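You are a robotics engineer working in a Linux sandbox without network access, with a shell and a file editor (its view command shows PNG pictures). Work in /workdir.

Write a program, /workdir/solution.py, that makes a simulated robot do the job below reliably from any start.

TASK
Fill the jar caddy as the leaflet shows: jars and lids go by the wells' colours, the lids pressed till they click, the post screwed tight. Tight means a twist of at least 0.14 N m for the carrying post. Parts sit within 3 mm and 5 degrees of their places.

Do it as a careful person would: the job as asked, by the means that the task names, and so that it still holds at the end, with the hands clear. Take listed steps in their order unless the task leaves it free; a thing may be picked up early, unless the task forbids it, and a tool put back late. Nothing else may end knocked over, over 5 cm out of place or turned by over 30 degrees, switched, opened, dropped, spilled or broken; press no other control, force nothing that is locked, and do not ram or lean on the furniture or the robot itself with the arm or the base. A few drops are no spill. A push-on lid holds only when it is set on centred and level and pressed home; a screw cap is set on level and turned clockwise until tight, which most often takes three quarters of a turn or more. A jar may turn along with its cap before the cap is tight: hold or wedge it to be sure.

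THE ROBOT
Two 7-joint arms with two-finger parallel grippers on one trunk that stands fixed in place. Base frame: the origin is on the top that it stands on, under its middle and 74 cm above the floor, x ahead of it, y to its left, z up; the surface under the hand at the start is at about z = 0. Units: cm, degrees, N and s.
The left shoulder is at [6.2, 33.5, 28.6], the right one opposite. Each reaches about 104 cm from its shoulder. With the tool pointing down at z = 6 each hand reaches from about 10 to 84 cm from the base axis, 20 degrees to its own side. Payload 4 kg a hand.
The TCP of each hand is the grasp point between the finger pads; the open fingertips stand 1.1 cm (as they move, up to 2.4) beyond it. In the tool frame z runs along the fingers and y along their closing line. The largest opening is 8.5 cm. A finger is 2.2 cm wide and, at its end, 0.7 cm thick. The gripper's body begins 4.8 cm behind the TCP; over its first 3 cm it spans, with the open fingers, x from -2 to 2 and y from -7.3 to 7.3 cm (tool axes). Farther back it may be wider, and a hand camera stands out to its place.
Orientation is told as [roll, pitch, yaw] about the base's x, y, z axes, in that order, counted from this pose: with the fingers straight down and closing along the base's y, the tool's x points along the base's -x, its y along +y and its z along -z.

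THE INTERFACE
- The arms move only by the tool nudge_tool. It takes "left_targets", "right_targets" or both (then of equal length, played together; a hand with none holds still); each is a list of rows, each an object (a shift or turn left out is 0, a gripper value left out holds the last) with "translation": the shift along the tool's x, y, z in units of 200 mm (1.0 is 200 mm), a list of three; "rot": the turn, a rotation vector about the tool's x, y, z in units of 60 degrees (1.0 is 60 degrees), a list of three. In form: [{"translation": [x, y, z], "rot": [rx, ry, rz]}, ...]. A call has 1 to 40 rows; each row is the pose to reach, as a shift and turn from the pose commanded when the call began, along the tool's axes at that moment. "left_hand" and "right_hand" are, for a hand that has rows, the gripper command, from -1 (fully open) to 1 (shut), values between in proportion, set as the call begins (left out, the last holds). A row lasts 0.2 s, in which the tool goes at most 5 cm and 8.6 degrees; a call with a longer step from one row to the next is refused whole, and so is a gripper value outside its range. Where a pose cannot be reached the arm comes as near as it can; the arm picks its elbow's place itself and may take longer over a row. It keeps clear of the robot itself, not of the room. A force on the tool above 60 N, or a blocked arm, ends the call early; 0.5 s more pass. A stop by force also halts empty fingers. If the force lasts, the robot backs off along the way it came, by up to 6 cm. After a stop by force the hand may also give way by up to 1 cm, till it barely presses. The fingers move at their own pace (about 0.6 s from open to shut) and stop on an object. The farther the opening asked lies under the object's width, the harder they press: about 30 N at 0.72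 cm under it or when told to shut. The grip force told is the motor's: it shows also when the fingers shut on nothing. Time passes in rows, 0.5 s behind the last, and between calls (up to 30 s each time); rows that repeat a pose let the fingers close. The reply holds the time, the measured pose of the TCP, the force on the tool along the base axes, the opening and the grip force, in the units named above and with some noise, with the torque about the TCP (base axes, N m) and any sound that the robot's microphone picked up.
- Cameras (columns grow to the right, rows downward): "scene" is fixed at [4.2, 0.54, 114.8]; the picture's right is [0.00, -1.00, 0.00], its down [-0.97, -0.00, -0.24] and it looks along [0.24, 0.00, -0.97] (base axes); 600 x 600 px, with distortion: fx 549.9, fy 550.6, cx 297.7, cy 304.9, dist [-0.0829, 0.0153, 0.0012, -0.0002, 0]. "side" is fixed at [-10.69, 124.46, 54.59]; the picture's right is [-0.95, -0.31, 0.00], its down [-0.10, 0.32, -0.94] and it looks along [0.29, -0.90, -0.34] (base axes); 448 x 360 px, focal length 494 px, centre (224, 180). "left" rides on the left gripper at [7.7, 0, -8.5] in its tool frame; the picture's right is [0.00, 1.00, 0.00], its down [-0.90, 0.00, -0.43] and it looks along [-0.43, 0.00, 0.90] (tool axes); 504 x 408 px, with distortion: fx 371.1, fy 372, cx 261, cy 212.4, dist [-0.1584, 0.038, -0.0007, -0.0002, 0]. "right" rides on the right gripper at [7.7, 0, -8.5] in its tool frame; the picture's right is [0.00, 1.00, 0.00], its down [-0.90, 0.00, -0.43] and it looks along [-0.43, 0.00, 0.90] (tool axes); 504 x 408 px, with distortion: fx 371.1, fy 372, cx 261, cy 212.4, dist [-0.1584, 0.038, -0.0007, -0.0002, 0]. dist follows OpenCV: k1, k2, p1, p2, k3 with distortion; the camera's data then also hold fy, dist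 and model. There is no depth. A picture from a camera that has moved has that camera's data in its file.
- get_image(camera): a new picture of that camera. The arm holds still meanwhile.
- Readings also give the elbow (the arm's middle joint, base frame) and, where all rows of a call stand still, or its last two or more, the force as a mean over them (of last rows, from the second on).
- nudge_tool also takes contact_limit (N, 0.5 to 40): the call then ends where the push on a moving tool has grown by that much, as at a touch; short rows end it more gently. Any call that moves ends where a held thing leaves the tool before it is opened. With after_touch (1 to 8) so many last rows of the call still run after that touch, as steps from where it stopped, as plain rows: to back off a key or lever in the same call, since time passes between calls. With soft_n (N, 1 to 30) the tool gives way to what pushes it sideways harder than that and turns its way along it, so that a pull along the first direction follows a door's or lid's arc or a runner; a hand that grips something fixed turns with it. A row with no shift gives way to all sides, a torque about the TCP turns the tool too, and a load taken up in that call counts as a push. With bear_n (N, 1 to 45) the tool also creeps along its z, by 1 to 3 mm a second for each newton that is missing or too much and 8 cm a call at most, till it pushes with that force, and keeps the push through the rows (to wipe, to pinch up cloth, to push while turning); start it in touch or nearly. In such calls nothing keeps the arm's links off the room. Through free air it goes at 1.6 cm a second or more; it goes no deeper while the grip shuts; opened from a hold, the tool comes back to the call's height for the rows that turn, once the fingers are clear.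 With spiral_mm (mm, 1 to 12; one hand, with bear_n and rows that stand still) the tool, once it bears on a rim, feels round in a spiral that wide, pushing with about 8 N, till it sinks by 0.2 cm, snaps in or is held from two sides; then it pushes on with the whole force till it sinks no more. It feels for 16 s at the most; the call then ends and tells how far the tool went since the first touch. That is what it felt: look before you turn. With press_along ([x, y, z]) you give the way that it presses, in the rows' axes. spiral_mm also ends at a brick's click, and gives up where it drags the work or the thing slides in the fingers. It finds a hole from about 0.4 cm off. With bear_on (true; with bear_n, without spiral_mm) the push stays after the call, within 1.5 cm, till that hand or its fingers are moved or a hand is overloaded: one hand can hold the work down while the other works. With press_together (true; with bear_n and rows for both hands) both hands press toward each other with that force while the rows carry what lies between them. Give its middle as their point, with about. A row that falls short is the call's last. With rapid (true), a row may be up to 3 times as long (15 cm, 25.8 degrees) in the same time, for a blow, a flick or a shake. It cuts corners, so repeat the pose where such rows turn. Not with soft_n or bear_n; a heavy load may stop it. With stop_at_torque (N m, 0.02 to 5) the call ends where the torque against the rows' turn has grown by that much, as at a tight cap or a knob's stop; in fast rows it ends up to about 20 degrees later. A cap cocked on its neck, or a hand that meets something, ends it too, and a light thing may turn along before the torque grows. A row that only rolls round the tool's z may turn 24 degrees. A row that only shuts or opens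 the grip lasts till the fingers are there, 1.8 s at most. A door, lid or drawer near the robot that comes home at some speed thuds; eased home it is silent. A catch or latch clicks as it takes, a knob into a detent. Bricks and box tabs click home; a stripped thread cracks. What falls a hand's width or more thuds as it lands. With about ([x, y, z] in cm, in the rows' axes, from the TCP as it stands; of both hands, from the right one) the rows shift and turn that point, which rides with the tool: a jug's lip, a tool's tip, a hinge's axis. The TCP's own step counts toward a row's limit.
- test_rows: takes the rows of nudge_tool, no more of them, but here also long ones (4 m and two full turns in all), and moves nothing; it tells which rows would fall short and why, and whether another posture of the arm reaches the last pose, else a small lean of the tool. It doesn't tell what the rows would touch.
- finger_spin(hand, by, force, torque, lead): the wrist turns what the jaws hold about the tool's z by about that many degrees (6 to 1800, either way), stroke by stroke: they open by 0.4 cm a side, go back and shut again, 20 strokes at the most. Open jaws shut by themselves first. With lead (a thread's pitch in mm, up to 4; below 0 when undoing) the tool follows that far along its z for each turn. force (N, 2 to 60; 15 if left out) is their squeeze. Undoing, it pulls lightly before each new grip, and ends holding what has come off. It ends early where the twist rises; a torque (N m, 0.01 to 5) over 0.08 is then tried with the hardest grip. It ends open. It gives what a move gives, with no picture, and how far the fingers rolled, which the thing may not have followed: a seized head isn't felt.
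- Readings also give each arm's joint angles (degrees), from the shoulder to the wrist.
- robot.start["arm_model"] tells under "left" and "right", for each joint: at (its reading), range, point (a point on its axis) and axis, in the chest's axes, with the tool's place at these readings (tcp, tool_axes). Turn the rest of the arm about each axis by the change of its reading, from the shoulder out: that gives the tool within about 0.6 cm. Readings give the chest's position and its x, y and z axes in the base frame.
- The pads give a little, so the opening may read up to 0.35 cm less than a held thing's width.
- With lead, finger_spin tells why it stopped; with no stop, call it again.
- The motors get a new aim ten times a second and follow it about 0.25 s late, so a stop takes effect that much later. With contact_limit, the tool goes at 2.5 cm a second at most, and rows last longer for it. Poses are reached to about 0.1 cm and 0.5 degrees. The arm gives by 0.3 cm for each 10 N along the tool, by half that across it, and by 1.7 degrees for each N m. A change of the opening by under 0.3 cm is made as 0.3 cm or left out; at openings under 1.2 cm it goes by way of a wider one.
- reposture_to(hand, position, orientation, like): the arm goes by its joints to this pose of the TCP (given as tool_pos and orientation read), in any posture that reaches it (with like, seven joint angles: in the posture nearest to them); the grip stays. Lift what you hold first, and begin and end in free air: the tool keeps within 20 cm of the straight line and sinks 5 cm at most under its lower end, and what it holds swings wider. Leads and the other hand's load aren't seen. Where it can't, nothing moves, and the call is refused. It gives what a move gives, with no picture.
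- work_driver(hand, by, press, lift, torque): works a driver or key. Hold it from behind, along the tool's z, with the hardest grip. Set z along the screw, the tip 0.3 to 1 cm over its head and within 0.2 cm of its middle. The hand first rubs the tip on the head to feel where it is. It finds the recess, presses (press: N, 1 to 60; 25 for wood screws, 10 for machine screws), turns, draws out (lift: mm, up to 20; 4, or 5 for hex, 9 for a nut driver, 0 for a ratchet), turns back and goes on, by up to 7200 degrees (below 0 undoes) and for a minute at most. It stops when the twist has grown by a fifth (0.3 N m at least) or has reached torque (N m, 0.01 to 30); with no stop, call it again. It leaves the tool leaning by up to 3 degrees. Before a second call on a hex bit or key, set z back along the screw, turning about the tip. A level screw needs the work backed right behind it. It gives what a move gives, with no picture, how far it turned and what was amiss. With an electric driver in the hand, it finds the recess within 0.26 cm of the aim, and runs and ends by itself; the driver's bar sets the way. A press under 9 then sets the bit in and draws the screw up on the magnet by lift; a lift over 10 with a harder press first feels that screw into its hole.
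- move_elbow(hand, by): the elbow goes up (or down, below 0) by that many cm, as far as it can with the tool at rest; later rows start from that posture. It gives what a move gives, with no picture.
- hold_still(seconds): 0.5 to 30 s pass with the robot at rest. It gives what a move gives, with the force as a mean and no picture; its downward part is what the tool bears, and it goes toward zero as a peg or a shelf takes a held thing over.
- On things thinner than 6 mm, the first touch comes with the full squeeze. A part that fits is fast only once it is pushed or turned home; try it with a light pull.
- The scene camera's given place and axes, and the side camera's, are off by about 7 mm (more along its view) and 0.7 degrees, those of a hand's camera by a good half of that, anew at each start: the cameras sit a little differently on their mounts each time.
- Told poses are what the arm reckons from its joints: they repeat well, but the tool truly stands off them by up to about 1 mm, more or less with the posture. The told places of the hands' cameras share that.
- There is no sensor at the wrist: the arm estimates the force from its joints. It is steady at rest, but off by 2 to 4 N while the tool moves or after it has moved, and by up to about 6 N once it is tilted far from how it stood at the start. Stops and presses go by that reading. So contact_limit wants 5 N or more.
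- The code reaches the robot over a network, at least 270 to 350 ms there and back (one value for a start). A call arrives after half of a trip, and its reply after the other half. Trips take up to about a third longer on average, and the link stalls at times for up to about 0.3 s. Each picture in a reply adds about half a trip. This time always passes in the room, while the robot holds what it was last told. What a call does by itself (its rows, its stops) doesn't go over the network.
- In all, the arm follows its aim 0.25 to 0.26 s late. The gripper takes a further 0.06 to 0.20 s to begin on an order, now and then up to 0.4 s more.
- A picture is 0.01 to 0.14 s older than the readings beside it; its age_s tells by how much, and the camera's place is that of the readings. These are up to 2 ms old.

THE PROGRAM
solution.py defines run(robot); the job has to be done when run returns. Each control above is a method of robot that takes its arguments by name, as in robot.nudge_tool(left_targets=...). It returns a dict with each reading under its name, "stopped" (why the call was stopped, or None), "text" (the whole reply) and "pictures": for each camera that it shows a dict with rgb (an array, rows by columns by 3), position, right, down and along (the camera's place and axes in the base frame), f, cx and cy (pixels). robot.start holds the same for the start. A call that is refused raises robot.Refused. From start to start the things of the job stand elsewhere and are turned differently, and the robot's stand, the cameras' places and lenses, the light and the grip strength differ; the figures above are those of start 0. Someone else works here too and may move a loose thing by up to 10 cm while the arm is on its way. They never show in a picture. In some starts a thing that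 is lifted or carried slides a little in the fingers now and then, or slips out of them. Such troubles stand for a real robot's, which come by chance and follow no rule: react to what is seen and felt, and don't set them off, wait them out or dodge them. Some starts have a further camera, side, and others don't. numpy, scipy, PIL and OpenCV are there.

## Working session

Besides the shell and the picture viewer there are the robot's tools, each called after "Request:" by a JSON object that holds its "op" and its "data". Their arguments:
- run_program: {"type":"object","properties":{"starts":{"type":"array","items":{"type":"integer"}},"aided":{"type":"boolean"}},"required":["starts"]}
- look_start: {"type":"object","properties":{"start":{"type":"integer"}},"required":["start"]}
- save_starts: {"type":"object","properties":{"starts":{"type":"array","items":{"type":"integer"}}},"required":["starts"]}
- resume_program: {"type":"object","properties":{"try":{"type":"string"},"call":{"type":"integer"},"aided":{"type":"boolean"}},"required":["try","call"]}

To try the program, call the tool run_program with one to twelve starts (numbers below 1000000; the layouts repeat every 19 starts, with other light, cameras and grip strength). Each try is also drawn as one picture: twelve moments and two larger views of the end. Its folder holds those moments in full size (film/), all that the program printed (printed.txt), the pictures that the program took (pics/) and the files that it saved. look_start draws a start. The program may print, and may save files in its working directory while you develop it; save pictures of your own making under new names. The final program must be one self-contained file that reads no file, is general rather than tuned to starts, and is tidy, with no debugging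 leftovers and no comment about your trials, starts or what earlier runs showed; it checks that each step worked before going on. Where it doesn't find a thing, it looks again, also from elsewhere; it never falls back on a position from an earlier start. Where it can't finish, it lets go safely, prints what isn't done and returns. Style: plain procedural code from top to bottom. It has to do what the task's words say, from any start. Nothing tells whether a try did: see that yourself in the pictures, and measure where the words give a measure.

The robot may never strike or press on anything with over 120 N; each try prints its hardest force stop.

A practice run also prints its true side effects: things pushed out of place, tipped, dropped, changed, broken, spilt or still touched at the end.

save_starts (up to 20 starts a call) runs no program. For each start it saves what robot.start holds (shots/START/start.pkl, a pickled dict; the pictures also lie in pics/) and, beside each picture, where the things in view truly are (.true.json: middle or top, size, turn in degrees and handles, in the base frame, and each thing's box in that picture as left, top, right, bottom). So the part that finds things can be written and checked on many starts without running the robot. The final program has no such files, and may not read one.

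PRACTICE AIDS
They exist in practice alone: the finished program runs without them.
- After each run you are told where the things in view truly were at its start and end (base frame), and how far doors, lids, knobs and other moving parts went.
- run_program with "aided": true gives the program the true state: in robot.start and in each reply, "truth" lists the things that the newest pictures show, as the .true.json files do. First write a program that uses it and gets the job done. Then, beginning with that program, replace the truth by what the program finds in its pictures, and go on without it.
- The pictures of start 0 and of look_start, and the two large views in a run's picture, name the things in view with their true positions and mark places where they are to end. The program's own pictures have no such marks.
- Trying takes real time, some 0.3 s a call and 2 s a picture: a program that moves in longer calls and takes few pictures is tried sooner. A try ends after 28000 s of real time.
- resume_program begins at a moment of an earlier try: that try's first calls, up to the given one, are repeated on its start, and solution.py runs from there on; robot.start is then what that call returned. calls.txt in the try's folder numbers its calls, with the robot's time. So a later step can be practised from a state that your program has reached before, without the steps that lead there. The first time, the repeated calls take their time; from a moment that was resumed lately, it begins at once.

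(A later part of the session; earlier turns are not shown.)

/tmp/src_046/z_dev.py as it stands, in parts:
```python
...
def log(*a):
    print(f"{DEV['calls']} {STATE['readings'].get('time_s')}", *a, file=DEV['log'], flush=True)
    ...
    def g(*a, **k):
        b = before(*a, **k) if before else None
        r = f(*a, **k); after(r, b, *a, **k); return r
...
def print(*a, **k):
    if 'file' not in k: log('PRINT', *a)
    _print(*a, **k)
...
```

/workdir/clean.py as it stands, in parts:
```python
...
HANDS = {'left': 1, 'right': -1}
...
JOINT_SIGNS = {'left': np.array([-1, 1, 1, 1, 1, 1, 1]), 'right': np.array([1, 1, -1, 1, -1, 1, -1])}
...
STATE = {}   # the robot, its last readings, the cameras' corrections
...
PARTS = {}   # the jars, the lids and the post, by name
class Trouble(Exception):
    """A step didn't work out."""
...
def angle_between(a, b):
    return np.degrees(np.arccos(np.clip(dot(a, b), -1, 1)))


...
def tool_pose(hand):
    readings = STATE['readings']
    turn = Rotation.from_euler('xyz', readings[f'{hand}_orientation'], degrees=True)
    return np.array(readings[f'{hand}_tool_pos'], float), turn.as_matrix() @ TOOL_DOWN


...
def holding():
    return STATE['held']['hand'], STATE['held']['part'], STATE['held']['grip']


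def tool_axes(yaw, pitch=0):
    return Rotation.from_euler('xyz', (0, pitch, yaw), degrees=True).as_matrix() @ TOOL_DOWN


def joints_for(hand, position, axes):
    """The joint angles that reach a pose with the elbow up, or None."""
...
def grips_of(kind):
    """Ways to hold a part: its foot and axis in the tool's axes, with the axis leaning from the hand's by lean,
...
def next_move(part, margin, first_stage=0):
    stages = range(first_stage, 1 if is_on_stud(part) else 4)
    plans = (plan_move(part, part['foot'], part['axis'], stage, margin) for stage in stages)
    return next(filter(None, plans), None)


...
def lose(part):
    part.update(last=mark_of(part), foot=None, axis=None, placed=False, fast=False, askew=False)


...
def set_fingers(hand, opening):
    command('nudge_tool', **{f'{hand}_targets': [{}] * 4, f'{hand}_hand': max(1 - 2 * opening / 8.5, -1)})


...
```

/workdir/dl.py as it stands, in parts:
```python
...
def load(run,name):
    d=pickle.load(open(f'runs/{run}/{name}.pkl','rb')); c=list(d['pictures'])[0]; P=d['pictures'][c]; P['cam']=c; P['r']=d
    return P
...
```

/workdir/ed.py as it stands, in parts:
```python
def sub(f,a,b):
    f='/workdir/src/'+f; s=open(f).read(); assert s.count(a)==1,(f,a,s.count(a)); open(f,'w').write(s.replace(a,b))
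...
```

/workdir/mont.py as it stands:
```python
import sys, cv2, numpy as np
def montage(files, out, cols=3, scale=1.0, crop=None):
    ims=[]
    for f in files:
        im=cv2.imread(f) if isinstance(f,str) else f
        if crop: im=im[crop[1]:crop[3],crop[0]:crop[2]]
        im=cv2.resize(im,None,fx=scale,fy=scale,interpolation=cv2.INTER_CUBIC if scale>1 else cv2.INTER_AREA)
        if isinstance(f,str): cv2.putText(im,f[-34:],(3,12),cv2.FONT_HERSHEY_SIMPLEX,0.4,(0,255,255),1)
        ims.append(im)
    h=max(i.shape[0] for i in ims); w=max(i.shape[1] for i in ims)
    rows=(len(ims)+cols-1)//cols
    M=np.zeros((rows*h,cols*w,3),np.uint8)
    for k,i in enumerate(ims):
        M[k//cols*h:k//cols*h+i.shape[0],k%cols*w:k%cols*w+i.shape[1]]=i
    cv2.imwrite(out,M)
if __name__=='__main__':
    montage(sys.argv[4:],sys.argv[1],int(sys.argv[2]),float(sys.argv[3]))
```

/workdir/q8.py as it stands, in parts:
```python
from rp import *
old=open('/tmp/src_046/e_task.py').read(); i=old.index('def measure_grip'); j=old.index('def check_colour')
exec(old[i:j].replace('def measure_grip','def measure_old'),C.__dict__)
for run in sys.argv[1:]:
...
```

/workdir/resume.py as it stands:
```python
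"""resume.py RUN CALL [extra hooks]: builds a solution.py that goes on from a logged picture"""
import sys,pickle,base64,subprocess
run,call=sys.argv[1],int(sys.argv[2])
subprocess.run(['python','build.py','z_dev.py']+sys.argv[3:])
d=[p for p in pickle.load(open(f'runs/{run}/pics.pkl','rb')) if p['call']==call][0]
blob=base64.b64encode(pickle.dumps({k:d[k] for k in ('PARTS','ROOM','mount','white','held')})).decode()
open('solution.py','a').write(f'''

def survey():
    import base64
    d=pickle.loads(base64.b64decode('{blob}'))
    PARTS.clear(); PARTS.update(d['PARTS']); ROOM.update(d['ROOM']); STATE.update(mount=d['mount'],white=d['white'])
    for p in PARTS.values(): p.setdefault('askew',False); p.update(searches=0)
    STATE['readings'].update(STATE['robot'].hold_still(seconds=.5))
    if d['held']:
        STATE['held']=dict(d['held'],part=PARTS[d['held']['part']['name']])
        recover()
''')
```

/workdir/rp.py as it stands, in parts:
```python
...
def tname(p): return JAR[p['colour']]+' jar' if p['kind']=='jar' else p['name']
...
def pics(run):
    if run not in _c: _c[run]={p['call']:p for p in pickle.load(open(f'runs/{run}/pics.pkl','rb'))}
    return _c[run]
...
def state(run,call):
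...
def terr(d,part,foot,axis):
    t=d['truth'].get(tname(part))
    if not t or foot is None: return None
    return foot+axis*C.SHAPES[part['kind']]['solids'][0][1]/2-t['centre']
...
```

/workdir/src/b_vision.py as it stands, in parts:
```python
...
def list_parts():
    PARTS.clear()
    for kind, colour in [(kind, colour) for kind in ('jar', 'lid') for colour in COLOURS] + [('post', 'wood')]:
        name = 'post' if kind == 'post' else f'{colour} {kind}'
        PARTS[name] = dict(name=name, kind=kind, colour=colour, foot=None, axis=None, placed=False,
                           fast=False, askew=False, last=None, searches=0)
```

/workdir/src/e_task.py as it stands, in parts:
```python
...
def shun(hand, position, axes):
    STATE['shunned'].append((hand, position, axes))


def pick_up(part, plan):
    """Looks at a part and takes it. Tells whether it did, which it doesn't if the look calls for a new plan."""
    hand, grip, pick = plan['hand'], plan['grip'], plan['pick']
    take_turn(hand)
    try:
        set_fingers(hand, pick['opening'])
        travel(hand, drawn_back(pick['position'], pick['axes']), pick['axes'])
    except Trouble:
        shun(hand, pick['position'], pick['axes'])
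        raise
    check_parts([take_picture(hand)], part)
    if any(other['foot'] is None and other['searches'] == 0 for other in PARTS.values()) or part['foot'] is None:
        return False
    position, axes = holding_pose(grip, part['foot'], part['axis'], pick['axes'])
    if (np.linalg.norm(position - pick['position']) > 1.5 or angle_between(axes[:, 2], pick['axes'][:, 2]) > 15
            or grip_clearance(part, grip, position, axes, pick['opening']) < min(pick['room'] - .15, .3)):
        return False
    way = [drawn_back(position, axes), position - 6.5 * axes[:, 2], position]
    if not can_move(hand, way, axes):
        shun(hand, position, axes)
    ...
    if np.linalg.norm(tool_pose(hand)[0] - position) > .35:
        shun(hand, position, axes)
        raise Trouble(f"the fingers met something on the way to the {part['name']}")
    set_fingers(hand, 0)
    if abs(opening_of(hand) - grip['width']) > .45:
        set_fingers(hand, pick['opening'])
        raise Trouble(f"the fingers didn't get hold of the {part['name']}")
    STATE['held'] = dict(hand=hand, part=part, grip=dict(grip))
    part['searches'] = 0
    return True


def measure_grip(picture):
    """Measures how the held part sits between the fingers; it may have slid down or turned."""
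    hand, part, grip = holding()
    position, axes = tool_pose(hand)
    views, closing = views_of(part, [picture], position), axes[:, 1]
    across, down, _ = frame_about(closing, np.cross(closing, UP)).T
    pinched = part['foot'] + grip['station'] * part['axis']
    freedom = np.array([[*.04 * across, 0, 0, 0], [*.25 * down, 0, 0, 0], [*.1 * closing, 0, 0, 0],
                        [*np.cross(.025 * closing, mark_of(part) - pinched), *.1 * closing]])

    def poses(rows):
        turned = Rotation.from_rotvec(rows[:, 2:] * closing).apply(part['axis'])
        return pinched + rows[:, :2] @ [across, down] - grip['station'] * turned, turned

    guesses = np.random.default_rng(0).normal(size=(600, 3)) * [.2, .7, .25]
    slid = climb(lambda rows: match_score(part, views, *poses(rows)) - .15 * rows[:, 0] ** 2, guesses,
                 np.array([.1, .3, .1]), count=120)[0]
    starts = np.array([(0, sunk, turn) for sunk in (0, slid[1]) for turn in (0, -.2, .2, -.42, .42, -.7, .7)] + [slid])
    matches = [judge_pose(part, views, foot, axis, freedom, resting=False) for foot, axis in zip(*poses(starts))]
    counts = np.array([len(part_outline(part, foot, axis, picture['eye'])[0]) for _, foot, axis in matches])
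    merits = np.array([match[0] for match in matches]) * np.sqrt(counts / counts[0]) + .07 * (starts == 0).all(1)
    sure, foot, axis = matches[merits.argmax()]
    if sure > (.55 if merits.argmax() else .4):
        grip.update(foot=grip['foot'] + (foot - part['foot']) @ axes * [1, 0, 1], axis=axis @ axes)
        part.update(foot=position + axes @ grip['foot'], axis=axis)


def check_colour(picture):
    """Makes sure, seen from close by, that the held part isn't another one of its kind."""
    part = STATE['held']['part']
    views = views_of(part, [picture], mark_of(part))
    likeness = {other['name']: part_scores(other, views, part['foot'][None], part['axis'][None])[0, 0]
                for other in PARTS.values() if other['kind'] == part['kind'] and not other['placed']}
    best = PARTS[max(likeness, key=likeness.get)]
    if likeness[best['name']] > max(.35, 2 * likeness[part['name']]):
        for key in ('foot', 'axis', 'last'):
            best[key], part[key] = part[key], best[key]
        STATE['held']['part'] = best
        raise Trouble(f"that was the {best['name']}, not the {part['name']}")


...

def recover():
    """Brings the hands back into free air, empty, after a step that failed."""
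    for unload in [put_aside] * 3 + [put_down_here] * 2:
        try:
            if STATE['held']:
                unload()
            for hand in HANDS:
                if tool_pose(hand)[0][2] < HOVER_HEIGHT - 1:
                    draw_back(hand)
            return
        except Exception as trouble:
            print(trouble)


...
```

View /workdir/v/a.png

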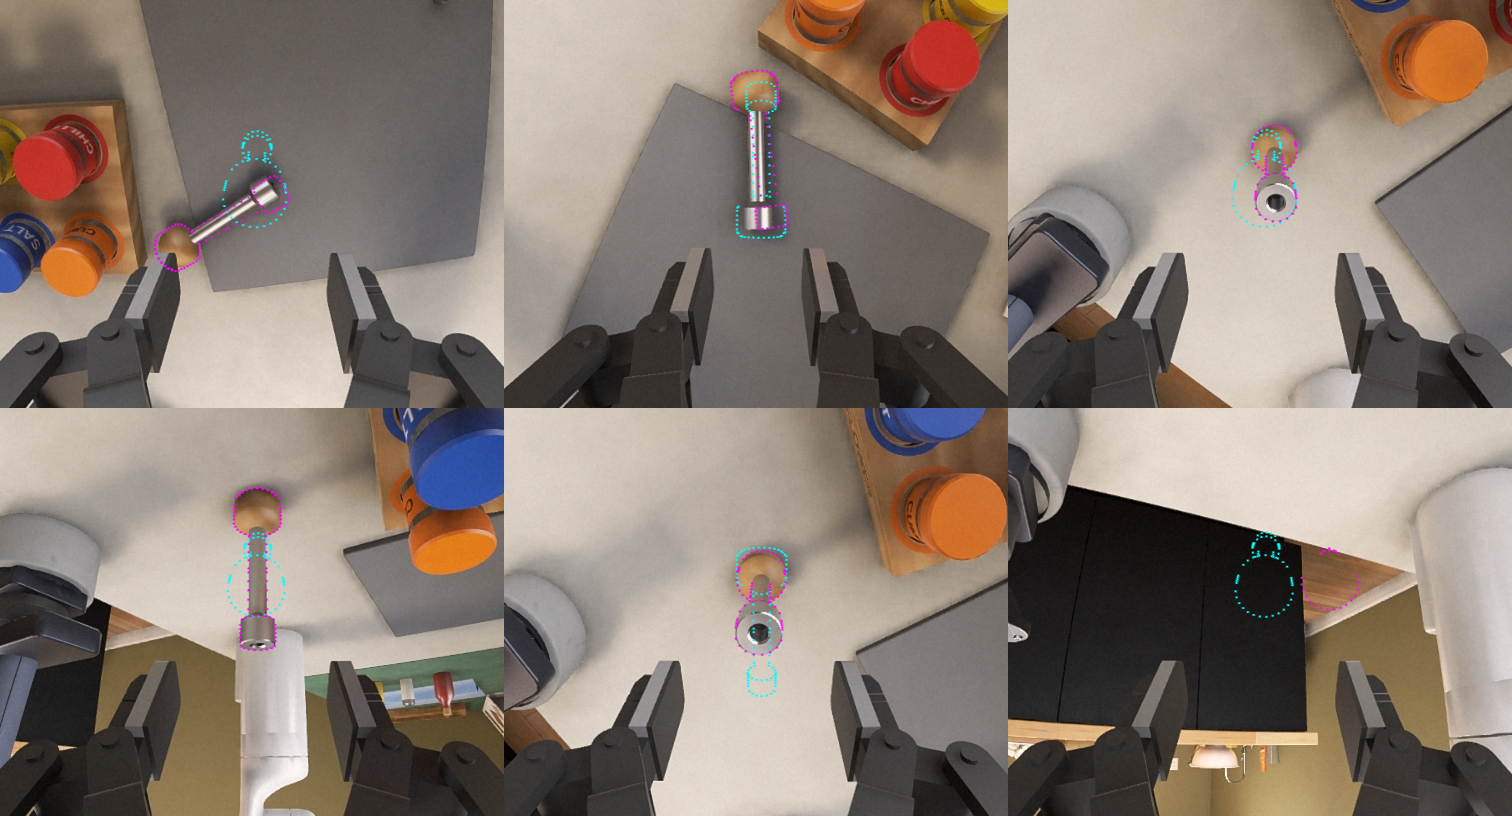

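```bash
cd /workdir; python - <<'E'
from ed import *
sub('e_task.py',"""        set_fingers(hand, pick['opening'])
        raise Trouble(f"the fingers didn't get hold of the {part['name']}")
""","""        set_fingers(hand, pick['opening'])
        part['misses'] += 1
        if part['misses'] % 2 == 0:   # what was seen there may not be the part at all
            shun(hand, position, axes)
            lose(part)
        raise Trouble(f"the fingers didn't get hold of the {part['name']}")
""")
sub('e_task.py',"""    part['searches'] = 0
    return True""","""    part.update(searches=0, misses=0)
    return True""")
sub('b_vision.py',"last=None, searches=0)","last=None, searches=0, misses=0)")
s=open('resume.py').read()
s=s.replace("p.update(searches=0)","p.update(searches=0,misses=0)").replace("        recover()","        g=STATE['held']['grip']; g.setdefault('station',min((x for x in grips_of(STATE['held']['part']['kind']) if x['lean']==g['lean']),key=lambda x:np.linalg.norm(x['foot']-g['foot']))['station'])\n        recover()")
open('resume.py','w').write(s)
E
python resume.py 042_start22 134; sed -n 525,530p runs/042_start22/calls.txt; grep -n "^ *52[6-9]\b" runs/042_start22/calls.txt | cut -c1-150;  grep -n "^ *5\(41\|68\)\b" runs/042_start22/calls.txt | cut -c1-150
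```

```text
525 1294.7 s nudge_tool
526 1295.9 s nudge_tool
527 1305.8 s reposture_to
528 1306.1 s get_image
529 1307.9 s nudge_tool
530 1311.2 s reposture_to
526:526 1295.9 s nudge_tool
527:527 1305.8 s reposture_to
528:528 1306.1 s get_image
529:529 1307.9 s nudge_tool
541:541 1331.0 s get_image
568:568 1382.1 s nudge_tool
```

Request:
{"op": "resume_program", "data": {"try": "042_start22", "call": 528}}

```text
start 22: the program ran to its end; ended at 1734 s after 130 calls; force stops 0; side effects: none; picture: runs/046_start22/film.png
truly, at the start (base frame, cm): jar caddy middle [37.0, 3.2, 2.3], turned -99.0 degrees; caper jar middle [40.4, 41.2, 3.8], turned -111.0 degrees; pistachio jar middle [46.1, 33.2, 3.8], turned -91.0 degrees; lemon zest jar middle [25.9, 40.1, 3.8], turned 57.0 degrees; chilli jar middle [37.7, 23.2, 3.8], turned -93.0 degrees; garlic jar middle [12.5, 20.2, 3.0], turned 105.0 degrees; pepper jar middle [47.3, 23.5, 3.8], turned -10.0 degrees; salt jar middle [33.2, 33.2, 3.8], turned 117.0 degrees; cumin jar middle [21.1, 15.6, 2.1], turned 163.0 degrees; teal lid middle [32.7, -40.6, 1.5], turned -138.0 degrees; green lid middle [21.1, -39.1, 1.2], turned 20.0 degrees; yellow lid middle [47.4, -26.1, 1.6], turned -32.0 degrees; red lid middle [19.4, -16.4, 0.8], turned -87.0 degrees; purple lid middle [43.5, -17.2, 1.6], turned -75.0 degrees; black lid middle [36.1, -15.4, 1.6], turned -92.0 degrees; blue lid middle [21.2, -30.1, 1.2], turned -60.0 degrees
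truly, at the end (base frame, cm): jar caddy middle [37.1, 3.2, 2.3], turned -99.0 degrees; caper jar middle [42.7, 12.1, 4.3], turned -156.0 degrees; pistachio jar middle [41.7, 5.6, 4.3], turned -152.0 degrees; lemon zest jar middle [40.7, -0.7, 4.3], turned 135.0 degrees; chilli jar middle [39.6, -7.0, 4.3], turned -137.0 degrees; garlic jar middle [34.6, 13.3, 4.3], turned 75.0 degrees; pepper jar middle [33.6, 7.0, 4.3], turned 142.0 degrees; salt jar middle [32.5, 0.7, 4.3], turned 42.0 degrees; cumin jar middle [31.5, -5.6, 4.3], turned 94.0 degrees; teal lid middle [42.7, 12.1, 7.1], turned -57.0 degrees; green lid middle [41.7, 5.6, 7.1], turned 85.0 degrees; yellow lid middle [40.7, -0.7, 7.1], turned -79.0 degrees; red lid middle [39.6, -7.0, 7.1], turned -117.0 degrees; purple lid middle [34.6, 13.3, 7.1], turned -45.0 degrees; black lid middle [33.6, 7.0, 7.1], turned -77.0 degrees; blue lid middle [32.5, 0.7, 7.1], turned -125.0 degrees
the post can't be put there as it is held
The caddy is filled.
```

```bash
cd /workdir; cut -c1-200 runs/046_start22/log.txt
```

```text
0 1305.7   carry from [ 37.19 -22.51  10.65]
3 1308.3   held z 10.7 [ 0.51  0.   -0.81] 11.8 w 1.2 
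3 1308.3 PRINT the post can't be put there as it is held
3 1308.3   carry from [ 37.51 -22.33  10.66]
6 1320.3   held z 7.7 [-0.05  0.    0.06] 1.6 w 1.2 
8 1326.9   feel -0.27 True [-0.3, -1.1, 1.4]
17 1359.3   caddy 0.95 [-0.03  0.01 -0.05]
17 1359.3   inspected
23 1390.4   caddy 0.95 [ 0.02 -0.01  0.03]
23 1390.4   inspected
23 1390.4 PLAN post right 90 to [ 28.55 -24.89   1.95] [0.71 0.71 0.06] from [ 31.45 -21.     1.95] [1.   0.   0.06] room 2.5/5.6 2.5
27 1409.2   track post 1.28 [0.06 0.05 0.  ] 
31 1417.0   carry from [ 41.47 -20.99   4.03]
34 1421.3   held z 7.5 [0.01 0.   0.19] 0.8 w 3.44 
36 1427.8   feel 0.04 True [-0.3, 0.0, 1.2]
38 1431.6 PLAN post right 90 to [ 32.5  -26.53   1.91] [0.   1.   0.06] from [ 28.58 -24.92   1.95] [0.71 0.71 0.06] room 2.5/5.6 2.4
41 1435.5   track post 1.15 [-0.19  0.05  0.  ] 
45 1443.3   carry from [ 35.56 -17.86   4.  ]
48 1447.9   held z 7.5 [-0.01  0.    0.01] 0.5 w 3.4 
50 1454.2   feel 0.13 True [-0.8, 0.4, 2.8]
52 1458.1 PLAN post right -55 to [ 34.   -20.94   0.8 ] [0. 0. 1.] from [ 32.57 -26.49   1.91] [0.   1.   0.06] room 1.3/3.4 7.7
55 1472.1   track post 1.10 [ 0.21 -0.08  0.  ] 
59 1479.9   carry from [ 32.64 -20.27   3.91]
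61 1481.1 !! reposture_to reposture_to was refused: it found no way there; nothing moved None
72 1492.8   held z 10.8 [0.03 0.   0.07] 0.5 w 1.16 
74 1499.0   feel 0.04 True [-1.8, -0.3, 4.0]
76 1502.8 PLAN post right 0 final from [ 34.1  -20.97   0.8 ] [0. 0. 1.] room 8.9/5.6 4.1
81 1513.1   track post 1.21 [-0.04  0.    0.  ] 
85 1520.4   carry from [ 34.06 -20.96  11.52]
88 1524.4   held z 20.9 [ 0.04  0.   -0.1 ] 0.2 w 3.49 
88 1524.4   caddy 0.89 [-0.02  0.07  0.08]
90 1531.2   feel 0.12 True [0.6, 0.6, 2.1]
91 1539.7    finger_spin {'hand': 'right', 'by': 120, 'force': 20, 'torque': 0.25, 'lead': 1.25} None None [37.14, 3.15, 14.27] [-1.0, 0.5, 0.9] [0.14, -0.32, 0.06] 120.0 [15.49, -10.8, 63.1] 144.7 5.
93 1552.0    finger_spin {'hand': 'right', 'by': 120, 'force': 20, 'torque': 0.25, 'lead': 1.25} None None [37.06, 3.1, 14.24] [-0.2, -0.2, 0.9] [0.35, -0.14, -0.1] 120.0 [22.7, -17.49, 63.99] 82.6 5.
95 1563.6    finger_spin {'hand': 'right', 'by': 120, 'force': 20, 'torque': 0.25, 'lead': 1.25} None None [37.04, 3.16, 14.23] [-0.2, -0.2, 0.4] [0.08, -0.19, -0.14] 120.0 [22.51, -17.31, 63.99] 59.4
97 1575.1    finger_spin {'hand': 'right', 'by': 120, 'force': 20, 'torque': 0.25, 'lead': 1.25} None None [37.12, 3.18, 14.19] [0.1, -0.4, 1.6] [0.26, -0.17, 0.01] 120.0 [21.7, -16.59, 64.01] 58.0 5.
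99 1586.7    finger_spin {'hand': 'right', 'by': 120, 'force': 20, 'torque': 0.25, 'lead': 1.25} None None [37.08, 3.18, 14.14] [-0.2, -0.3, 1.0] [0.24, -0.23, 0.1] 120.0 [21.52, -16.41, 64.0] 59.3 5.
101 1598.7    finger_spin {'hand': 'right', 'by': 120, 'force': 20, 'torque': 0.25, 'lead': 1.25} None None [37.14, 3.14, 14.06] [-0.7, -0.2, 1.0] [0.12, -0.24, 0.03] 120.0 [21.52, -16.31, 64.02] 59.0
103 1610.2    finger_spin {'hand': 'right', 'by': 120, 'force': 20, 'torque': 0.25, 'lead': 1.25} None None [37.06, 3.18, 14.06] [0.3, 1.1, 0.4] [0.08, 0.01, 0.0] 120.0 [21.19, -16.1, 63.98] 59.9 5.12
105 1621.8    finger_spin {'hand': 'right', 'by': 120, 'force': 20, 'torque': 0.25, 'lead': 1.25} None None [37.2, 3.13, 14.06] [0.0, 0.4, 2.0] [-0.03, -0.09, -0.06] 120.0 [21.2, -16.01, 64.0] 59.6 5.
107 1633.3    finger_spin {'hand': 'right', 'by': 120, 'force': 20, 'torque': 0.25, 'lead': 1.25} None None [37.03, 3.22, 13.99] [-0.6, -1.0, 0.8] [0.2, -0.16, -0.12] 120.0 [21.21, -15.9, 63.89] 59.9 
109 1644.9    finger_spin {'hand': 'right', 'by': 120, 'force': 20, 'torque': 0.25, 'lead': 1.25} None None [37.13, 3.16, 13.99] [0.3, 0.4, 2.3] [0.12, -0.09, -0.06] 120.0 [21.11, -15.79, 63.9] 59.8 5
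111 1656.4    finger_spin {'hand': 'right', 'by': 120, 'force': 20, 'torque': 0.25, 'lead': 1.25} None None [37.11, 3.16, 13.94] [0.6, -0.4, 1.0] [0.19, -0.1, 0.08] 120.0 [21.11, -15.71, 63.8] 59.7 5.
113 1668.1    finger_spin {'hand': 'right', 'by': 120, 'force': 20, 'torque': 0.25, 'lead': 1.25} None None [37.09, 3.16, 13.91] [-0.3, -0.8, 0.9] [0.18, -0.2, 0.04] 120.0 [21.01, -15.69, 63.91] 60.0 
115 1683.6    finger_spin {'hand': 'right', 'by': 120, 'force': 20, 'torque': 0.25, 'lead': 1.25} None the twist at the wrist rose to the torque asked for [37.1, 3.12, 13.96] [0.7, 0.8, 2.1] [0.03, -0
119 1692.0   feel 0.08 True [-1.0, -0.5, 3.2]
128 1722.7   caddy 0.95 [ 0.03 -0.06 -0.06]
128 1722.7   inspected
129 1734.2 PRINT The caddy is filled.
129 1734.2 END cpu 27
```

```bash
cd /workdir; grep -n "get_image" runs/042_start22/calls.txt | awk '$2>1320 && $2<1400'; python resume.py 042_start22 174
```

```text
541:541 1331.0 s get_image
544:544 1343.6 s get_image
560:560 1365.0 s get_image
567:567 1380.0 s get_image
570:570 1386.1 s get_image
573:573 1394.3 s get_image
```

Request:
{"op": "resume_program", "data": {"try": "042_start22", "call": 567}}

```text
start 22: the program ran to its end; ended at 1764 s after 103 calls; force stops 0; side effects: none; picture: runs/047_start22/film.png
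truly, at the start (base frame, cm): jar caddy middle [37.0, 3.2, 2.3], turned -99.0 degrees; caper jar middle [40.4, 41.2, 3.8], turned -111.0 degrees; pistachio jar middle [46.1, 33.2, 3.8], turned -91.0 degrees; lemon zest jar middle [25.9, 40.1, 3.8], turned 57.0 degrees; chilli jar middle [37.7, 23.2, 3.8], turned -93.0 degrees; garlic jar middle [12.5, 20.2, 3.0], turned 105.0 degrees; pepper jar middle [47.3, 23.5, 3.8], turned -10.0 degrees; salt jar middle [33.2, 33.2, 3.8], turned 117.0 degrees; cumin jar middle [21.1, 15.6, 2.1], turned 163.0 degrees; teal lid middle [32.7, -40.6, 1.5], turned -138.0 degrees; green lid middle [21.1, -39.1, 1.2], turned 20.0 degrees; yellow lid middle [47.4, -26.1, 1.6], turned -32.0 degrees; red lid middle [19.4, -16.4, 0.8], turned -87.0 degrees; purple lid middle [43.5, -17.2, 1.6], turned -75.0 degrees; black lid middle [36.1, -15.4, 1.6], turned -92.0 degrees; blue lid middle [21.2, -30.1, 1.2], turned -60.0 degrees
truly, at the end (base frame, cm): jar caddy middle [37.0, 3.2, 2.3], turned -99.0 degrees; caper jar middle [42.6, 12.1, 4.3], turned -156.0 degrees; pistachio jar middle [41.7, 5.6, 4.3], turned -152.0 degrees; lemon zest jar middle [40.7, -0.7, 4.3], turned 135.0 degrees; chilli jar middle [39.6, -7.0, 4.3], turned -137.0 degrees; garlic jar middle [34.5, 13.3, 4.3], turned 75.0 degrees; pepper jar middle [33.5, 7.0, 4.3], turned 142.0 degrees; salt jar middle [32.5, 0.7, 4.3], turned 42.0 degrees; cumin jar middle [31.5, -5.6, 4.3], turned 94.0 degrees; teal lid middle [42.6, 12.1, 7.1], turned -57.0 degrees; green lid middle [41.7, 5.6, 7.1], turned 85.0 degrees; yellow lid middle [40.7, -0.7, 7.1], turned -79.0 degrees; red lid middle [39.6, -7.0, 7.1], turned -117.0 degrees; purple lid middle [34.5, 13.3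, 7.1], turned -45.0 degrees; black lid middle [33.5, 7.0, 7.1], turned -77.0 degrees; blue lid middle [32.5, 0.7, 7.1], turned -125.0 degrees
The caddy is filled.
```

```bash
cd /workdir; grep -v finger_spin runs/047_start22/log.txt | cut -c1-200; python resume.py 042_start22 147
```

```text
7 1409.6   caddy 0.95 [-0.01 -0.    0.  ]
7 1409.6   inspected
13 1440.5   caddy 0.95 [-0.02 -0.   -0.  ]
13 1440.5   inspected
13 1440.5 PLAN post left 0 final from [19.04 -4.47  0.  ] [0. 0. 1.] room 6.5/5.6 4.1
16 1451.1   track post 0.00 [0.25 0.13 0.  ] 
16 1451.1   LOST post [19.04 -4.47 10.  ]
24 1478.3   caddy 0.95 [-0.    0.08  0.06]
24 1478.3   find [('post', array([ 36.46, -20.02,   1.93]))]
24 1478.3 PLAN post right -90 to [ 33.05 -24.87   1.95] [0.71 0.71 0.06] from [ 36.46 -20.02   1.93] [-0.52  0.85 -0.02] room 1.2/3.4 2.6
27 1486.7   track post 1.12 [-0.23 -0.01  0.  ] 
31 1494.5   carry from [ 33.27 -14.77   3.67]
34 1499.3   held z 7.7 [0.03 0.   0.15] 0.7 w 1.16 
36 1506.0   feel -0.21 True [-0.4, -0.4, 2.3]
38 1509.6 PLAN post right -55 to [ 34.   -20.92   0.8 ] [0. 0. 1.] from [ 33.01 -24.81   1.95] [0.71 0.71 0.06] room 1.5/3.4 3.7
41 1515.0   track post 1.15 [-0.03 -0.    0.  ] 
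45 1523.2   carry from [ 37.47 -20.36   3.95]
48 1534.2   held z 10.7 [0.04 0.   0.09] 0.5 w 1.16 
50 1540.5   feel 0.07 True [0.6, -1.2, 2.5]
52 1544.1 PLAN post right 0 final from [ 34.04 -21.02   0.8 ] [0. 0. 1.] room 9.2/5.6 4.1
55 1549.5   track post 1.26 [ 0.01 -0.03  0.  ] 
59 1556.9   carry from [ 34.07 -21.08  11.54]
62 1561.0   held z 21.0 [-0.05  0.   -0.07] 0.2 w 3.4 
62 1561.0   caddy 0.89 [ 0.   -0.01 -0.  ]
64 1567.7   feel 0.11 True [0.0, -1.4, 2.7]
91 1719.9   feel 0.07 True [-0.2, -0.1, 3.4]
101 1752.2   caddy 0.95 [ 0.01 -0.08  0.01]
101 1752.2   inspected
102 1763.8 PRINT The caddy is filled.
102 1763.8 END cpu 25
```

Request:
{"op": "resume_program", "data": {"try": "042_start22", "call": 541}}

```text
start 22: the program ran to its end; ended at 1718 s after 100 calls; force stops 0; side effects: none; picture: runs/048_start22/film.png
truly, at the start (base frame, cm): jar caddy middle [37.0, 3.2, 2.3], turned -99.0 degrees; caper jar middle [40.4, 41.2, 3.8], turned -111.0 degrees; pistachio jar middle [46.1, 33.2, 3.8], turned -91.0 degrees; lemon zest jar middle [25.9, 40.1, 3.8], turned 57.0 degrees; chilli jar middle [37.7, 23.2, 3.8], turned -93.0 degrees; garlic jar middle [12.5, 20.2, 3.0], turned 105.0 degrees; pepper jar middle [47.3, 23.5, 3.8], turned -10.0 degrees; salt jar middle [33.2, 33.2, 3.8], turned 117.0 degrees; cumin jar middle [21.1, 15.6, 2.1], turned 163.0 degrees; teal lid middle [32.7, -40.6, 1.5], turned -138.0 degrees; green lid middle [21.1, -39.1, 1.2], turned 20.0 degrees; yellow lid middle [47.4, -26.1, 1.6], turned -32.0 degrees; red lid middle [19.4, -16.4, 0.8], turned -87.0 degrees; purple lid middle [43.5, -17.2, 1.6], turned -75.0 degrees; black lid middle [36.1, -15.4, 1.6], turned -92.0 degrees; blue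 lid middle [21.2, -30.1, 1.2], turned -60.0 degrees
truly, at the end (base frame, cm): jar caddy middle [37.1, 3.2, 2.3], turned -99.0 degrees; caper jar middle [42.7, 12.1, 4.3], turned -156.0 degrees; pistachio jar middle [41.7, 5.6, 4.3], turned -152.0 degrees; lemon zest jar middle [40.7, -0.7, 4.3], turned 135.0 degrees; chilli jar middle [39.6, -7.0, 4.3], turned -137.0 degrees; garlic jar middle [34.6, 13.3, 4.3], turned 75.0 degrees; pepper jar middle [33.6, 7.0, 4.3], turned 142.0 degrees; salt jar middle [32.5, 0.7, 4.3], turned 42.0 degrees; cumin jar middle [31.5, -5.6, 4.3], turned 94.0 degrees; teal lid middle [42.7, 12.1, 7.1], turned -57.0 degrees; green lid middle [41.7, 5.6, 7.1], turned 85.0 degrees; yellow lid middle [40.7, -0.7, 7.1], turned -79.0 degrees; red lid middle [39.6, -7.0, 7.1], turned -117.0 degrees; purple lid middle [34.6, 13.3, 7.1], turned -45.0 degrees; black lid middle [33.6, 7.0, 7.1], turned -77.0 degrees; blue lid middle [32.5, 0.7, 7.1], turned -125.0 degrees
The caddy is filled.
```

```bash
cd /workdir; grep -v finger_spin runs/048_start22/log.txt | cut -c1-200 | head -20; cat > src/z_flip.py <<'E'


_pomr = plan_or_make_room
FLIP = dict(n=0)
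def plan_or_make_room(part):
    if part['kind'] == 'post' and abs(part['axis'][2]) < .3 and not FLIP['n']:
        plan = next_move(part, .45, first_stage=3)
        log('FLIP', plan and (plan['grip']['lean'], plan['foot']))
        if plan: return part, plan
    if part['kind'] == 'post' and part['axis'][2] < -.9: FLIP['n'] = 1
    return _pomr(part)
E
python resume.py 042_start22 147 z_flip.py
```

```text
7 1358.9   caddy 0.95 [-0.01  0.   -0.01]
7 1358.9   inspected
13 1390.2   caddy 0.95 [-0.02 -0.    0.  ]
13 1390.2   inspected
13 1390.2 PLAN post left 0 final from [ 37.01 -20.94   0.8 ] [0. 0. 1.] room 8.8/5.6 4.1
16 1401.4   track post 1.14 [-0.51  0.96  1.13] 
16 1401.4 PLAN post left -90 to [ 33.05 -24.89   1.95] [0.71 0.71 0.06] from [ 36.5  -19.98   1.93] [-0.52  0.85 -0.02] room 1.2/3.4 2.6
19 1407.3   track post 1.05 [-0.25 -0.14  0.  ] 
23 1415.1   carry from [ 33.26 -14.86   3.61]
26 1420.9   held z 7.6 [0.05 0.   0.11] 0.6 w 1.16 
28 1428.0   feel -0.20 True [-1.1, -0.5, 2.3]
30 1431.6 PLAN post left -55 to [ 43.   -20.94   0.8 ] [0. 0. 1.] from [ 33.06 -24.89   1.95] [0.71 0.71 0.06] room 1.5/3.4 2.0
33 1436.7   track post 1.09 [ 0.05 -0.01  0.  ] 
37 1444.5   carry from [ 37.57 -20.44   3.91]
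40 1457.0   held z 10.7 [-0.02  0.    0.06] 0.7 w 1.16 
42 1463.6   feel 0.06 True [-2.1, -0.3, 1.2]
44 1467.4 PLAN post right 0 final from [ 43.01 -20.93   0.8 ] [0. 0. 1.] room 8.8/5.6 4.1
50 1488.9   track post 1.30 [-0.02  0.03  0.  ] 
54 1496.2   carry from [ 42.94 -20.96  11.53]
57 1507.8   held z 21.0 [ 0.02  0.   -0.09] 0.2 w 3.4 
```

Request:
{"op": "resume_program", "data": {"try": "042_start22", "call": 541}}

```text
start 22: the program ran to its end; ended at 1713 s after 98 calls; force stops 0; side effects: none; picture: runs/049_start22/film.png
truly, at the start (base frame, cm): jar caddy middle [37.0, 3.2, 2.3], turned -99.0 degrees; caper jar middle [40.4, 41.2, 3.8], turned -111.0 degrees; pistachio jar middle [46.1, 33.2, 3.8], turned -91.0 degrees; lemon zest jar middle [25.9, 40.1, 3.8], turned 57.0 degrees; chilli jar middle [37.7, 23.2, 3.8], turned -93.0 degrees; garlic jar middle [12.5, 20.2, 3.0], turned 105.0 degrees; pepper jar middle [47.3, 23.5, 3.8], turned -10.0 degrees; salt jar middle [33.2, 33.2, 3.8], turned 117.0 degrees; cumin jar middle [21.1, 15.6, 2.1], turned 163.0 degrees; teal lid middle [32.7, -40.6, 1.5], turned -138.0 degrees; green lid middle [21.1, -39.1, 1.2], turned 20.0 degrees; yellow lid middle [47.4, -26.1, 1.6], turned -32.0 degrees; red lid middle [19.4, -16.4, 0.8], turned -87.0 degrees; purple lid middle [43.5, -17.2, 1.6], turned -75.0 degrees; black lid middle [36.1, -15.4, 1.6], turned -92.0 degrees; blue lid middle [21.2, -30.1, 1.2], turned -60.0 degrees
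truly, at the end (base frame, cm): jar caddy middle [37.0, 3.2, 2.3], turned -99.0 degrees; caper jar middle [42.7, 12.1, 4.3], turned -156.0 degrees; pistachio jar middle [41.7, 5.6, 4.3], turned -152.0 degrees; lemon zest jar middle [40.7, -0.7, 4.3], turned 135.0 degrees; chilli jar middle [39.6, -7.0, 4.3], turned -137.0 degrees; garlic jar middle [34.6, 13.3, 4.3], turned 75.0 degrees; pepper jar middle [33.6, 7.0, 4.3], turned 142.0 degrees; salt jar middle [32.5, 0.7, 4.3], turned 42.0 degrees; cumin jar middle [31.5, -5.6, 4.3], turned 94.0 degrees; teal lid middle [42.7, 12.1, 7.1], turned -57.0 degrees; green lid middle [41.7, 5.6, 7.1], turned 85.0 degrees; yellow lid middle [40.7, -0.7, 7.1], turned -79.0 degrees; red lid middle [39.6, -7.0, 7.1], turned -117.0 degrees; purple lid middle [34.6, 13.3, 7.1], turned -45.0 degrees; black lid middle [33.6, 7.0, 7.1], turned -77.0 degrees; blue lid middle [32.5, 0.7, 7.1], turned -125.0 degrees
The caddy is filled.
```

```bash
cd /workdir; grep -v finger_spin runs/049_start22/log.txt | cut -c1-200 | head -30; cat > q10.py <<'E'
from rp import *
p,d=state('042_start22',174)
rd=pickle.load(open('shots/22/start.pkl','rb')) if os.path.exists('shots/22/start.pkl') else None
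for h in C.HANDS:
    j=C.joints_for(h,np.array([30.,55*C.HANDS[h],32]),C.tool_axes(170*C.HANDS[h]))
    C.STATE['readings'][h+'_joint angles']=j*C.JOINT_SIGNS[h]
part=C.PARTS['post']
for f in ([19.44,-4.94,11.2],[34,-21,12],[25,30,12],[45,-40,11.2]):
    part.update(foot=np.array(f,float),axis=-C.UP)
    t=time.time(); pl=C.next_move(part,.45); print(f,pl and (pl['hand'],pl['grip']['lean'],pl['foot'],pl['axis'],pl['pick']['room']),time.time()-t)
E
python q10.py
```

```text
7 1358.9   caddy 0.95 [-0.01 -0.   -0.03]
7 1358.9   inspected
13 1390.4   caddy 0.95 [-0.01 -0.01  0.03]
13 1390.4   inspected
13 1390.4 PLAN post left 0 final from [ 37.01 -20.94   0.8 ] [0. 0. 1.] room 8.8/5.6 4.1
16 1401.7   track post 1.09 [-0.18  1.17  1.13] 
16 1401.7 FLIP None
16 1401.7 PLAN post left -90 to [ 33.05 -24.9    1.95] [0.71 0.71 0.06] from [ 36.83 -19.77   1.93] [-0.55  0.83 -0.02] room 1.2/3.4 2.6
19 1408.2   track post 1.00 [-0.08 -0.05  0.  ] 
23 1416.0   carry from [ 33.51 -14.71   3.66]
26 1422.1   held z 10.7 [0.03 0.   0.16] 0.3 w 1.16 
28 1429.0   feel -0.20 True [-1.6, -0.5, 4.6]
30 1432.5 FLIP None
30 1432.5 PLAN post left -55 to [ 43.   -20.94   0.8 ] [0. 0. 1.] from [ 33.11 -24.91   1.95] [0.71 0.71 0.06] room 1.5/3.4 2.0
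33 1437.8   track post 1.03 [-0.03  0.06  0.  ] 
37 1445.6   carry from [ 37.49 -20.32   3.91]
40 1458.2   held z 10.7 [0.04 0.   0.06] 0.4 w 1.2 
42 1464.8   feel 0.08 True [-2.2, 0.3, 1.0]
44 1468.4 PLAN post right 0 final from [ 43.06 -20.93   0.8 ] [0. 0. 1.] room 8.8/5.6 4.1
50 1490.0   track post 1.31 [-0.01  0.01  0.  ] 
54 1497.3   carry from [ 43.05 -20.9   11.56]
57 1508.9   held z 21.0 [-0.05  0.   -0.06] 0.3 w 3.44 
57 1508.9   caddy 0.88 [0.01 0.07 0.04]
59 1515.6   feel 0.13 True [-0.4, 0.3, 3.1]
86 1668.7   feel 0.08 True [-0.8, -1.0, 2.4]
96 1701.1   caddy 0.95 [-0.03 -0.05 -0.06]
96 1701.1   inspected
97 1712.5 PRINT The caddy is filled.
97 1712.5 END cpu 26
[19.44, -4.94, 11.2] ('left', -135, array([39.45, 31.01,  1.96]), array([-0.71, -0.71,  0.06]), np.float64(1.679690204684724)) 5.358914136886597
[34, -21, 12] ('right', 135, array([ 39.45, -24.89,   1.94]), array([-0.71,  0.71,  0.06]), np.float64(2.86626328842196)) 3.71460223197937
[25, 30, 12] ('left', 135, array([39.45, 31.01,  1.96]), array([-0.71, -0.71,  0.06]), np.float64(1.5746686440617448)) 3.7358899116516113
[45, -40, 11.2] ('right', 135, array([ 40.95, -32.39,   1.94]), array([-0.71,  0.71,  0.06]), np.float64(4.449975541251985)) 2.8481924533843994
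```

```bash
cd /workdir; cat > q11.py <<'E'
from rp import *
old=open('/tmp/src_046/e_task.py').read(); i=old.index('def measure_grip'); j=old.index('def check_colour')
exec(old[i:j].replace('def measure_grip','def measure_old'),C.__dict__)
E={}
for run in sys.argv[1:]:
    for c,d in pics(run).items():
        h=d['held']
        if not h or h['part']['kind']=='post' or h['hand']!=d['hand']: continue
        out=[]
        for f in (C.measure_old,C.measure_grip):
            p,d=state(run,c); hand,part,grip=C.holding(); pos,axes=C.tool_pose(hand)
            gs=[g for g in C.grips_of(part['kind']) if g['lean']==grip['lean'] and g['width']==grip['width']]
            g=min(gs,key=lambda g:np.linalg.norm(g['foot']-grip['foot'])+np.linalg.norm(g['axis']-grip['axis'])); grip['station']=g['station']
            f(p)
            e=terr(d,part,part['foot'],part['axis'])
            t=d['truth'].get(tname(part))
            out.append((e,None if t is None else abs(C.angle_between(part['axis'],C.UP)-t['tilt']),part['foot'],part['axis']))
        if out[0][0] is None: continue
        E.setdefault(part['kind'],[]).append([np.linalg.norm(o[0]) for o in out]+[o[1] for o in out])
        if np.linalg.norm(out[0][2]-out[1][2])>.15: print(run,c,part['name'],grip['lean'],[(np.round(o[0],2),round(o[1],1)) for o in out],flush=True)
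for k,v in E.items(): v=np.array(v); print(k,len(v),'mean',v.mean(0),'p95',np.percentile(v,95,axis=0))
E
(python q11.py 041_start22 041_start23 041_start24 > /tmp/o1 2>&1 &  python q11.py 041_start25 041_start29 041_start26 > /tmp/o2 2>&1; wait); cat /tmp/o1 /tmp/o2
```

```text
041_start22 259 yellow lid 22 [(array([ 0.03,  0.  , -0.12]), np.float64(37.8)), (array([ 0.05, -0.06, -0.09]), np.float64(0.2))]
041_start22 262 yellow lid 22 [(array([0.1 , 0.09, 0.12]), np.float64(36.8)), (array([0.03, 0.01, 0.04]), np.float64(12.0))]
041_start24 186 blue jar 0 [(array([-0.05, -0.05, -0.08]), np.float64(8.7)), (array([ 0.01, -0.06, -0.02]), np.float64(0.6))]
jar 27 mean [0.11 0.11 0.87 0.57] p95 [0.19 0.19 1.47 1.19]
lid 29 mean [0.13 0.12 3.82 1.6 ] p95 [ 0.2   0.2  24.28  4.39]
041_start25 293 red lid 46 [(array([ 0.05, -0.01,  0.  ]), np.float64(36.4)), (array([0.11, 0.06, 0.14]), np.float64(37.6))]
jar 26 mean [0.09 0.09 0.34 0.34] p95 [0.17 0.18 0.71 0.73]
lid 34 mean [0.1  0.11 2.88 2.9 ] p95 [ 0.19  0.2  14.43 14.48]
```

```bash
cd /workdir; grep -n -B6 -A14 "^293 " runs/041_start25/log.txt | cut -c1-200; echo; grep -n -B5 -A10 "^259 " runs/041_start22/log.txt | cut -c1-200
```

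```text
88-268 712.9   held z 10.5 [-0.05  0.   -0.06] 1.0 w 4.56 err [ 0.02 -0.01  0.05] tilt 91/90
89-270 719.8   feel 0.08 True [-1.9, 1.9, 1.7]
90-272 724.0 PLAN red lid left 46 to [35.5  18.52  0.8 ] [0. 0. 1.] from [34.02 17.76  3.04] [0. 1. 0.] room 2.7/6.7 1.1
91-276 737.8   track red lid 0.90 [-0.09 -0.04  0.  ] err [ 0.   -0.08 -0.06] tilt 90/90
92-280 746.3   carry from [33.93 20.39  3.98]
93-282 747.5 !! reposture_to reposture_to was refused: it found no way there; nothing moved None
94:293 761.3   held z 7.0 [0.37 0.   0.2 ] 37.3 w 4.56 err [ 0.05 -0.01  0.  ] tilt 37/1
95:293 761.3   carry from [36.13 19.25  6.99]
96-298 772.2   held z 7.1 [ 0.01  0.   -0.16] 0.9 w 4.56 err [-0.04 -0.03  0.13] tilt 1/37
97-300 776.7   feel 1.21 True [3.6, 0.5, 0.9]
98-302 780.7 PLAN red lid left 0 final from [35.61 18.51  0.8 ] [0. 0. 1.] room 1.3/6.7 1.4
99-305 784.5   track red lid 0.90 [0.34 0.61 0.  ] err [0.05 0.03 0.  ] tilt 0/0
100-309 792.4   carry from [35.97 19.04  3.48]
101-312 795.8   held z 12.5 [-0.01  0.    0.06] 0.5 w 4.52 err [-0.05 -0.04  0.01] tilt 1/0
102-312 795.8   caddy 0.87 [-0.04  0.03  0.01]
103-314 802.9   feel 0.10 True [4.1, 0.9, 2.2]
104-318 810.8   feel 0.11 True [3.7, 2.6, 2.7]
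105-319 813.2    nudge_tool {'bear_n': 45} snap None [40.46, 7.64, 10.29] [-4.7, 6.7, 43.1]  
106-323 817.4 PLAN yellow lid left 22 final from [ 46.05 -32.21   0.8 ] [0. 0. 1.] room 1.1/6.7 2.0
107-326 825.7   track yellow lid 0.86 [-0.09  0.01  0.  ] err [-0.04  0.    0.  ] tilt 0/0
108-330 833.8   carry from [ 45.79 -31.98   3.61]
109-333 840.3   held z 12.7 [ 0.01  0.   -0.04] 0.2 w 4.52 err [-0.07 -0.02  0.01] tilt 0/0

87-244 658.4   feel 0.12 True [-0.9, 0.1, 1.6]
88-245 660.8    nudge_tool {'bear_n': 45} snap None [39.69, -7.04, 10.25] [-9.2, 11.9, 46.5]  
89-249 665.0 PLAN yellow lid left 22 final from [ 47.41 -26.16   0.8 ] [0. 0. 1.] room 1.1/6.7 1.7
90-252 670.0   track yellow lid 0.88 [0. 0. 0.] err [ 0.01 -0.06  0.  ] tilt 0/0
91-256 678.0   carry from [ 47.24 -25.92   3.54]
92:259 683.5   held z 12.7 [0.51 0.   0.14] 38.0 w 4.56 err [ 0.03  0.   -0.12] tilt 38/0
93:259 683.5   caddy 0.82 [ 0.02 -0.05  0.02]
94:259 683.5   carry from [40.54 -0.46 12.67]
95-262 689.5   held z 14.4 [-0.05  0.   -0.16] 1.1 w 4.56 err [0.1  0.09 0.12] tilt 1/38
96-262 689.5   caddy 0.86 [-0.01  0.06 -0.04]
97-264 694.0   feel 2.03 True [-1.2, 0.9, -0.3]
98-266 696.8   carry from [39.95 -1.44 13.86]
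99-269 699.0   held z 12.5 [-0.23  0.    0.21] 21.8 w 4.56 err [ 0.11  0.09 -0.14] tilt 23/20
100-269 699.0   caddy 0.85 [ 0.01 -0.    0.  ]
101-269 699.0   carry from [39.95 -1.62 12.5 ]
102-272 703.9   held z 13.2 [ 0.05  0.   -0.02] 0.3 w 4.56 err [ 0.06 -0.04 -0.17] tilt 0/3
103-272 703.9   caddy 0.86 [-0.01 -0.02  0.04]
104-274 711.2   feel -0.06 True [0.0, 0.5, 1.1]
```

```bash
cd /workdir; ls runs/*/pics.pkl | wc -l; ls runs/*/pics.pkl | cut -d/ -f2 | tr '\n' ' '; echo; grep -h "held z" runs/*/log.txt | grep tilt | awk '{n=split($NF,a,"/"); d=a[1]-a[2]; if (d<0) d=-d; if (d>8) c++; t++} END {print c,t}'; grep "held z" runs/*/log.txt | sed 's/.*runs\///' | awk '{for(i=1;i<=NF;i++) if($i=="w") ang=$(i-1); if (ang>9) print}' | cut -c1-150 | tail -60
```

```text
32
014_start0 014_start33 015_start1 015_start2 015_start3 015_start4 015_start5 015_start6 016_start20 016_start21 016_start26 016_start30 016_start4 016_start6 019_start4 020_start2 030_start20417 031_start20417 032_start65 034_start69 040_start20417 041_start22 041_start23 041_start24 041_start25 041_start26 041_start29 042_start22 046_start22 047_start22 048_start22 049_start22 
7 275
016_start20/log.txt:440 1030.8   held z 12.4 [-0.45  0.    0.41] 19.5 w 4.48 err [-0.06 -0.03 -0.05] tilt 20/17
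016_start26/log.txt:411 953.2   held z 12.9 [-0.16  0.    0.22] 9.4 w 4.51 err [-0.   -0.07 -0.22] tilt 9/1
016_start30/log.txt:805 1844.5   held z 12.6 [-0.45 -0.    0.14] 22.5 w 4.47 
016_start4/log.txt:230 623.9   held z 14.4 [ 0.64 -0.    0.86] 9.6 w 4.2 err [-0.01  0.11  0.05] tilt 10/10
041_start22/log.txt:259 683.5   held z 12.7 [0.51 0.   0.14] 38.0 w 4.56 err [ 0.03  0.   -0.12] tilt 38/0
041_start22/log.txt:269 699.0   held z 12.5 [-0.23  0.    0.21] 21.8 w 4.56 err [ 0.11  0.09 -0.14] tilt 23/20
041_start25/log.txt:293 761.3   held z 7.0 [0.37 0.   0.2 ] 37.3 w 4.56 err [ 0.05 -0.01  0.  ] tilt 37/1
041_start26/log.txt:944 2933.9   held z 13.5 [-0.26  0.    1.6 ] 11.8 w 3.48 
041_start26/log.txt:947 2938.1   held z 7.1 [ 0.19  0.   -1.87] 12.4 w 3.48 
042_start22/log.txt:134 1305.8   held z 10.7 [-5.83  0.    3.88] 40.7 w 1.2 
042_start22/log.txt:137 1311.2   held z 12.5 [ 5.95  0.   -4.19] 42.8 w 1.2 
046_start22/log.txt:3 1308.3   held z 10.7 [ 0.51  0.   -0.81] 11.8 w 1.2 
```

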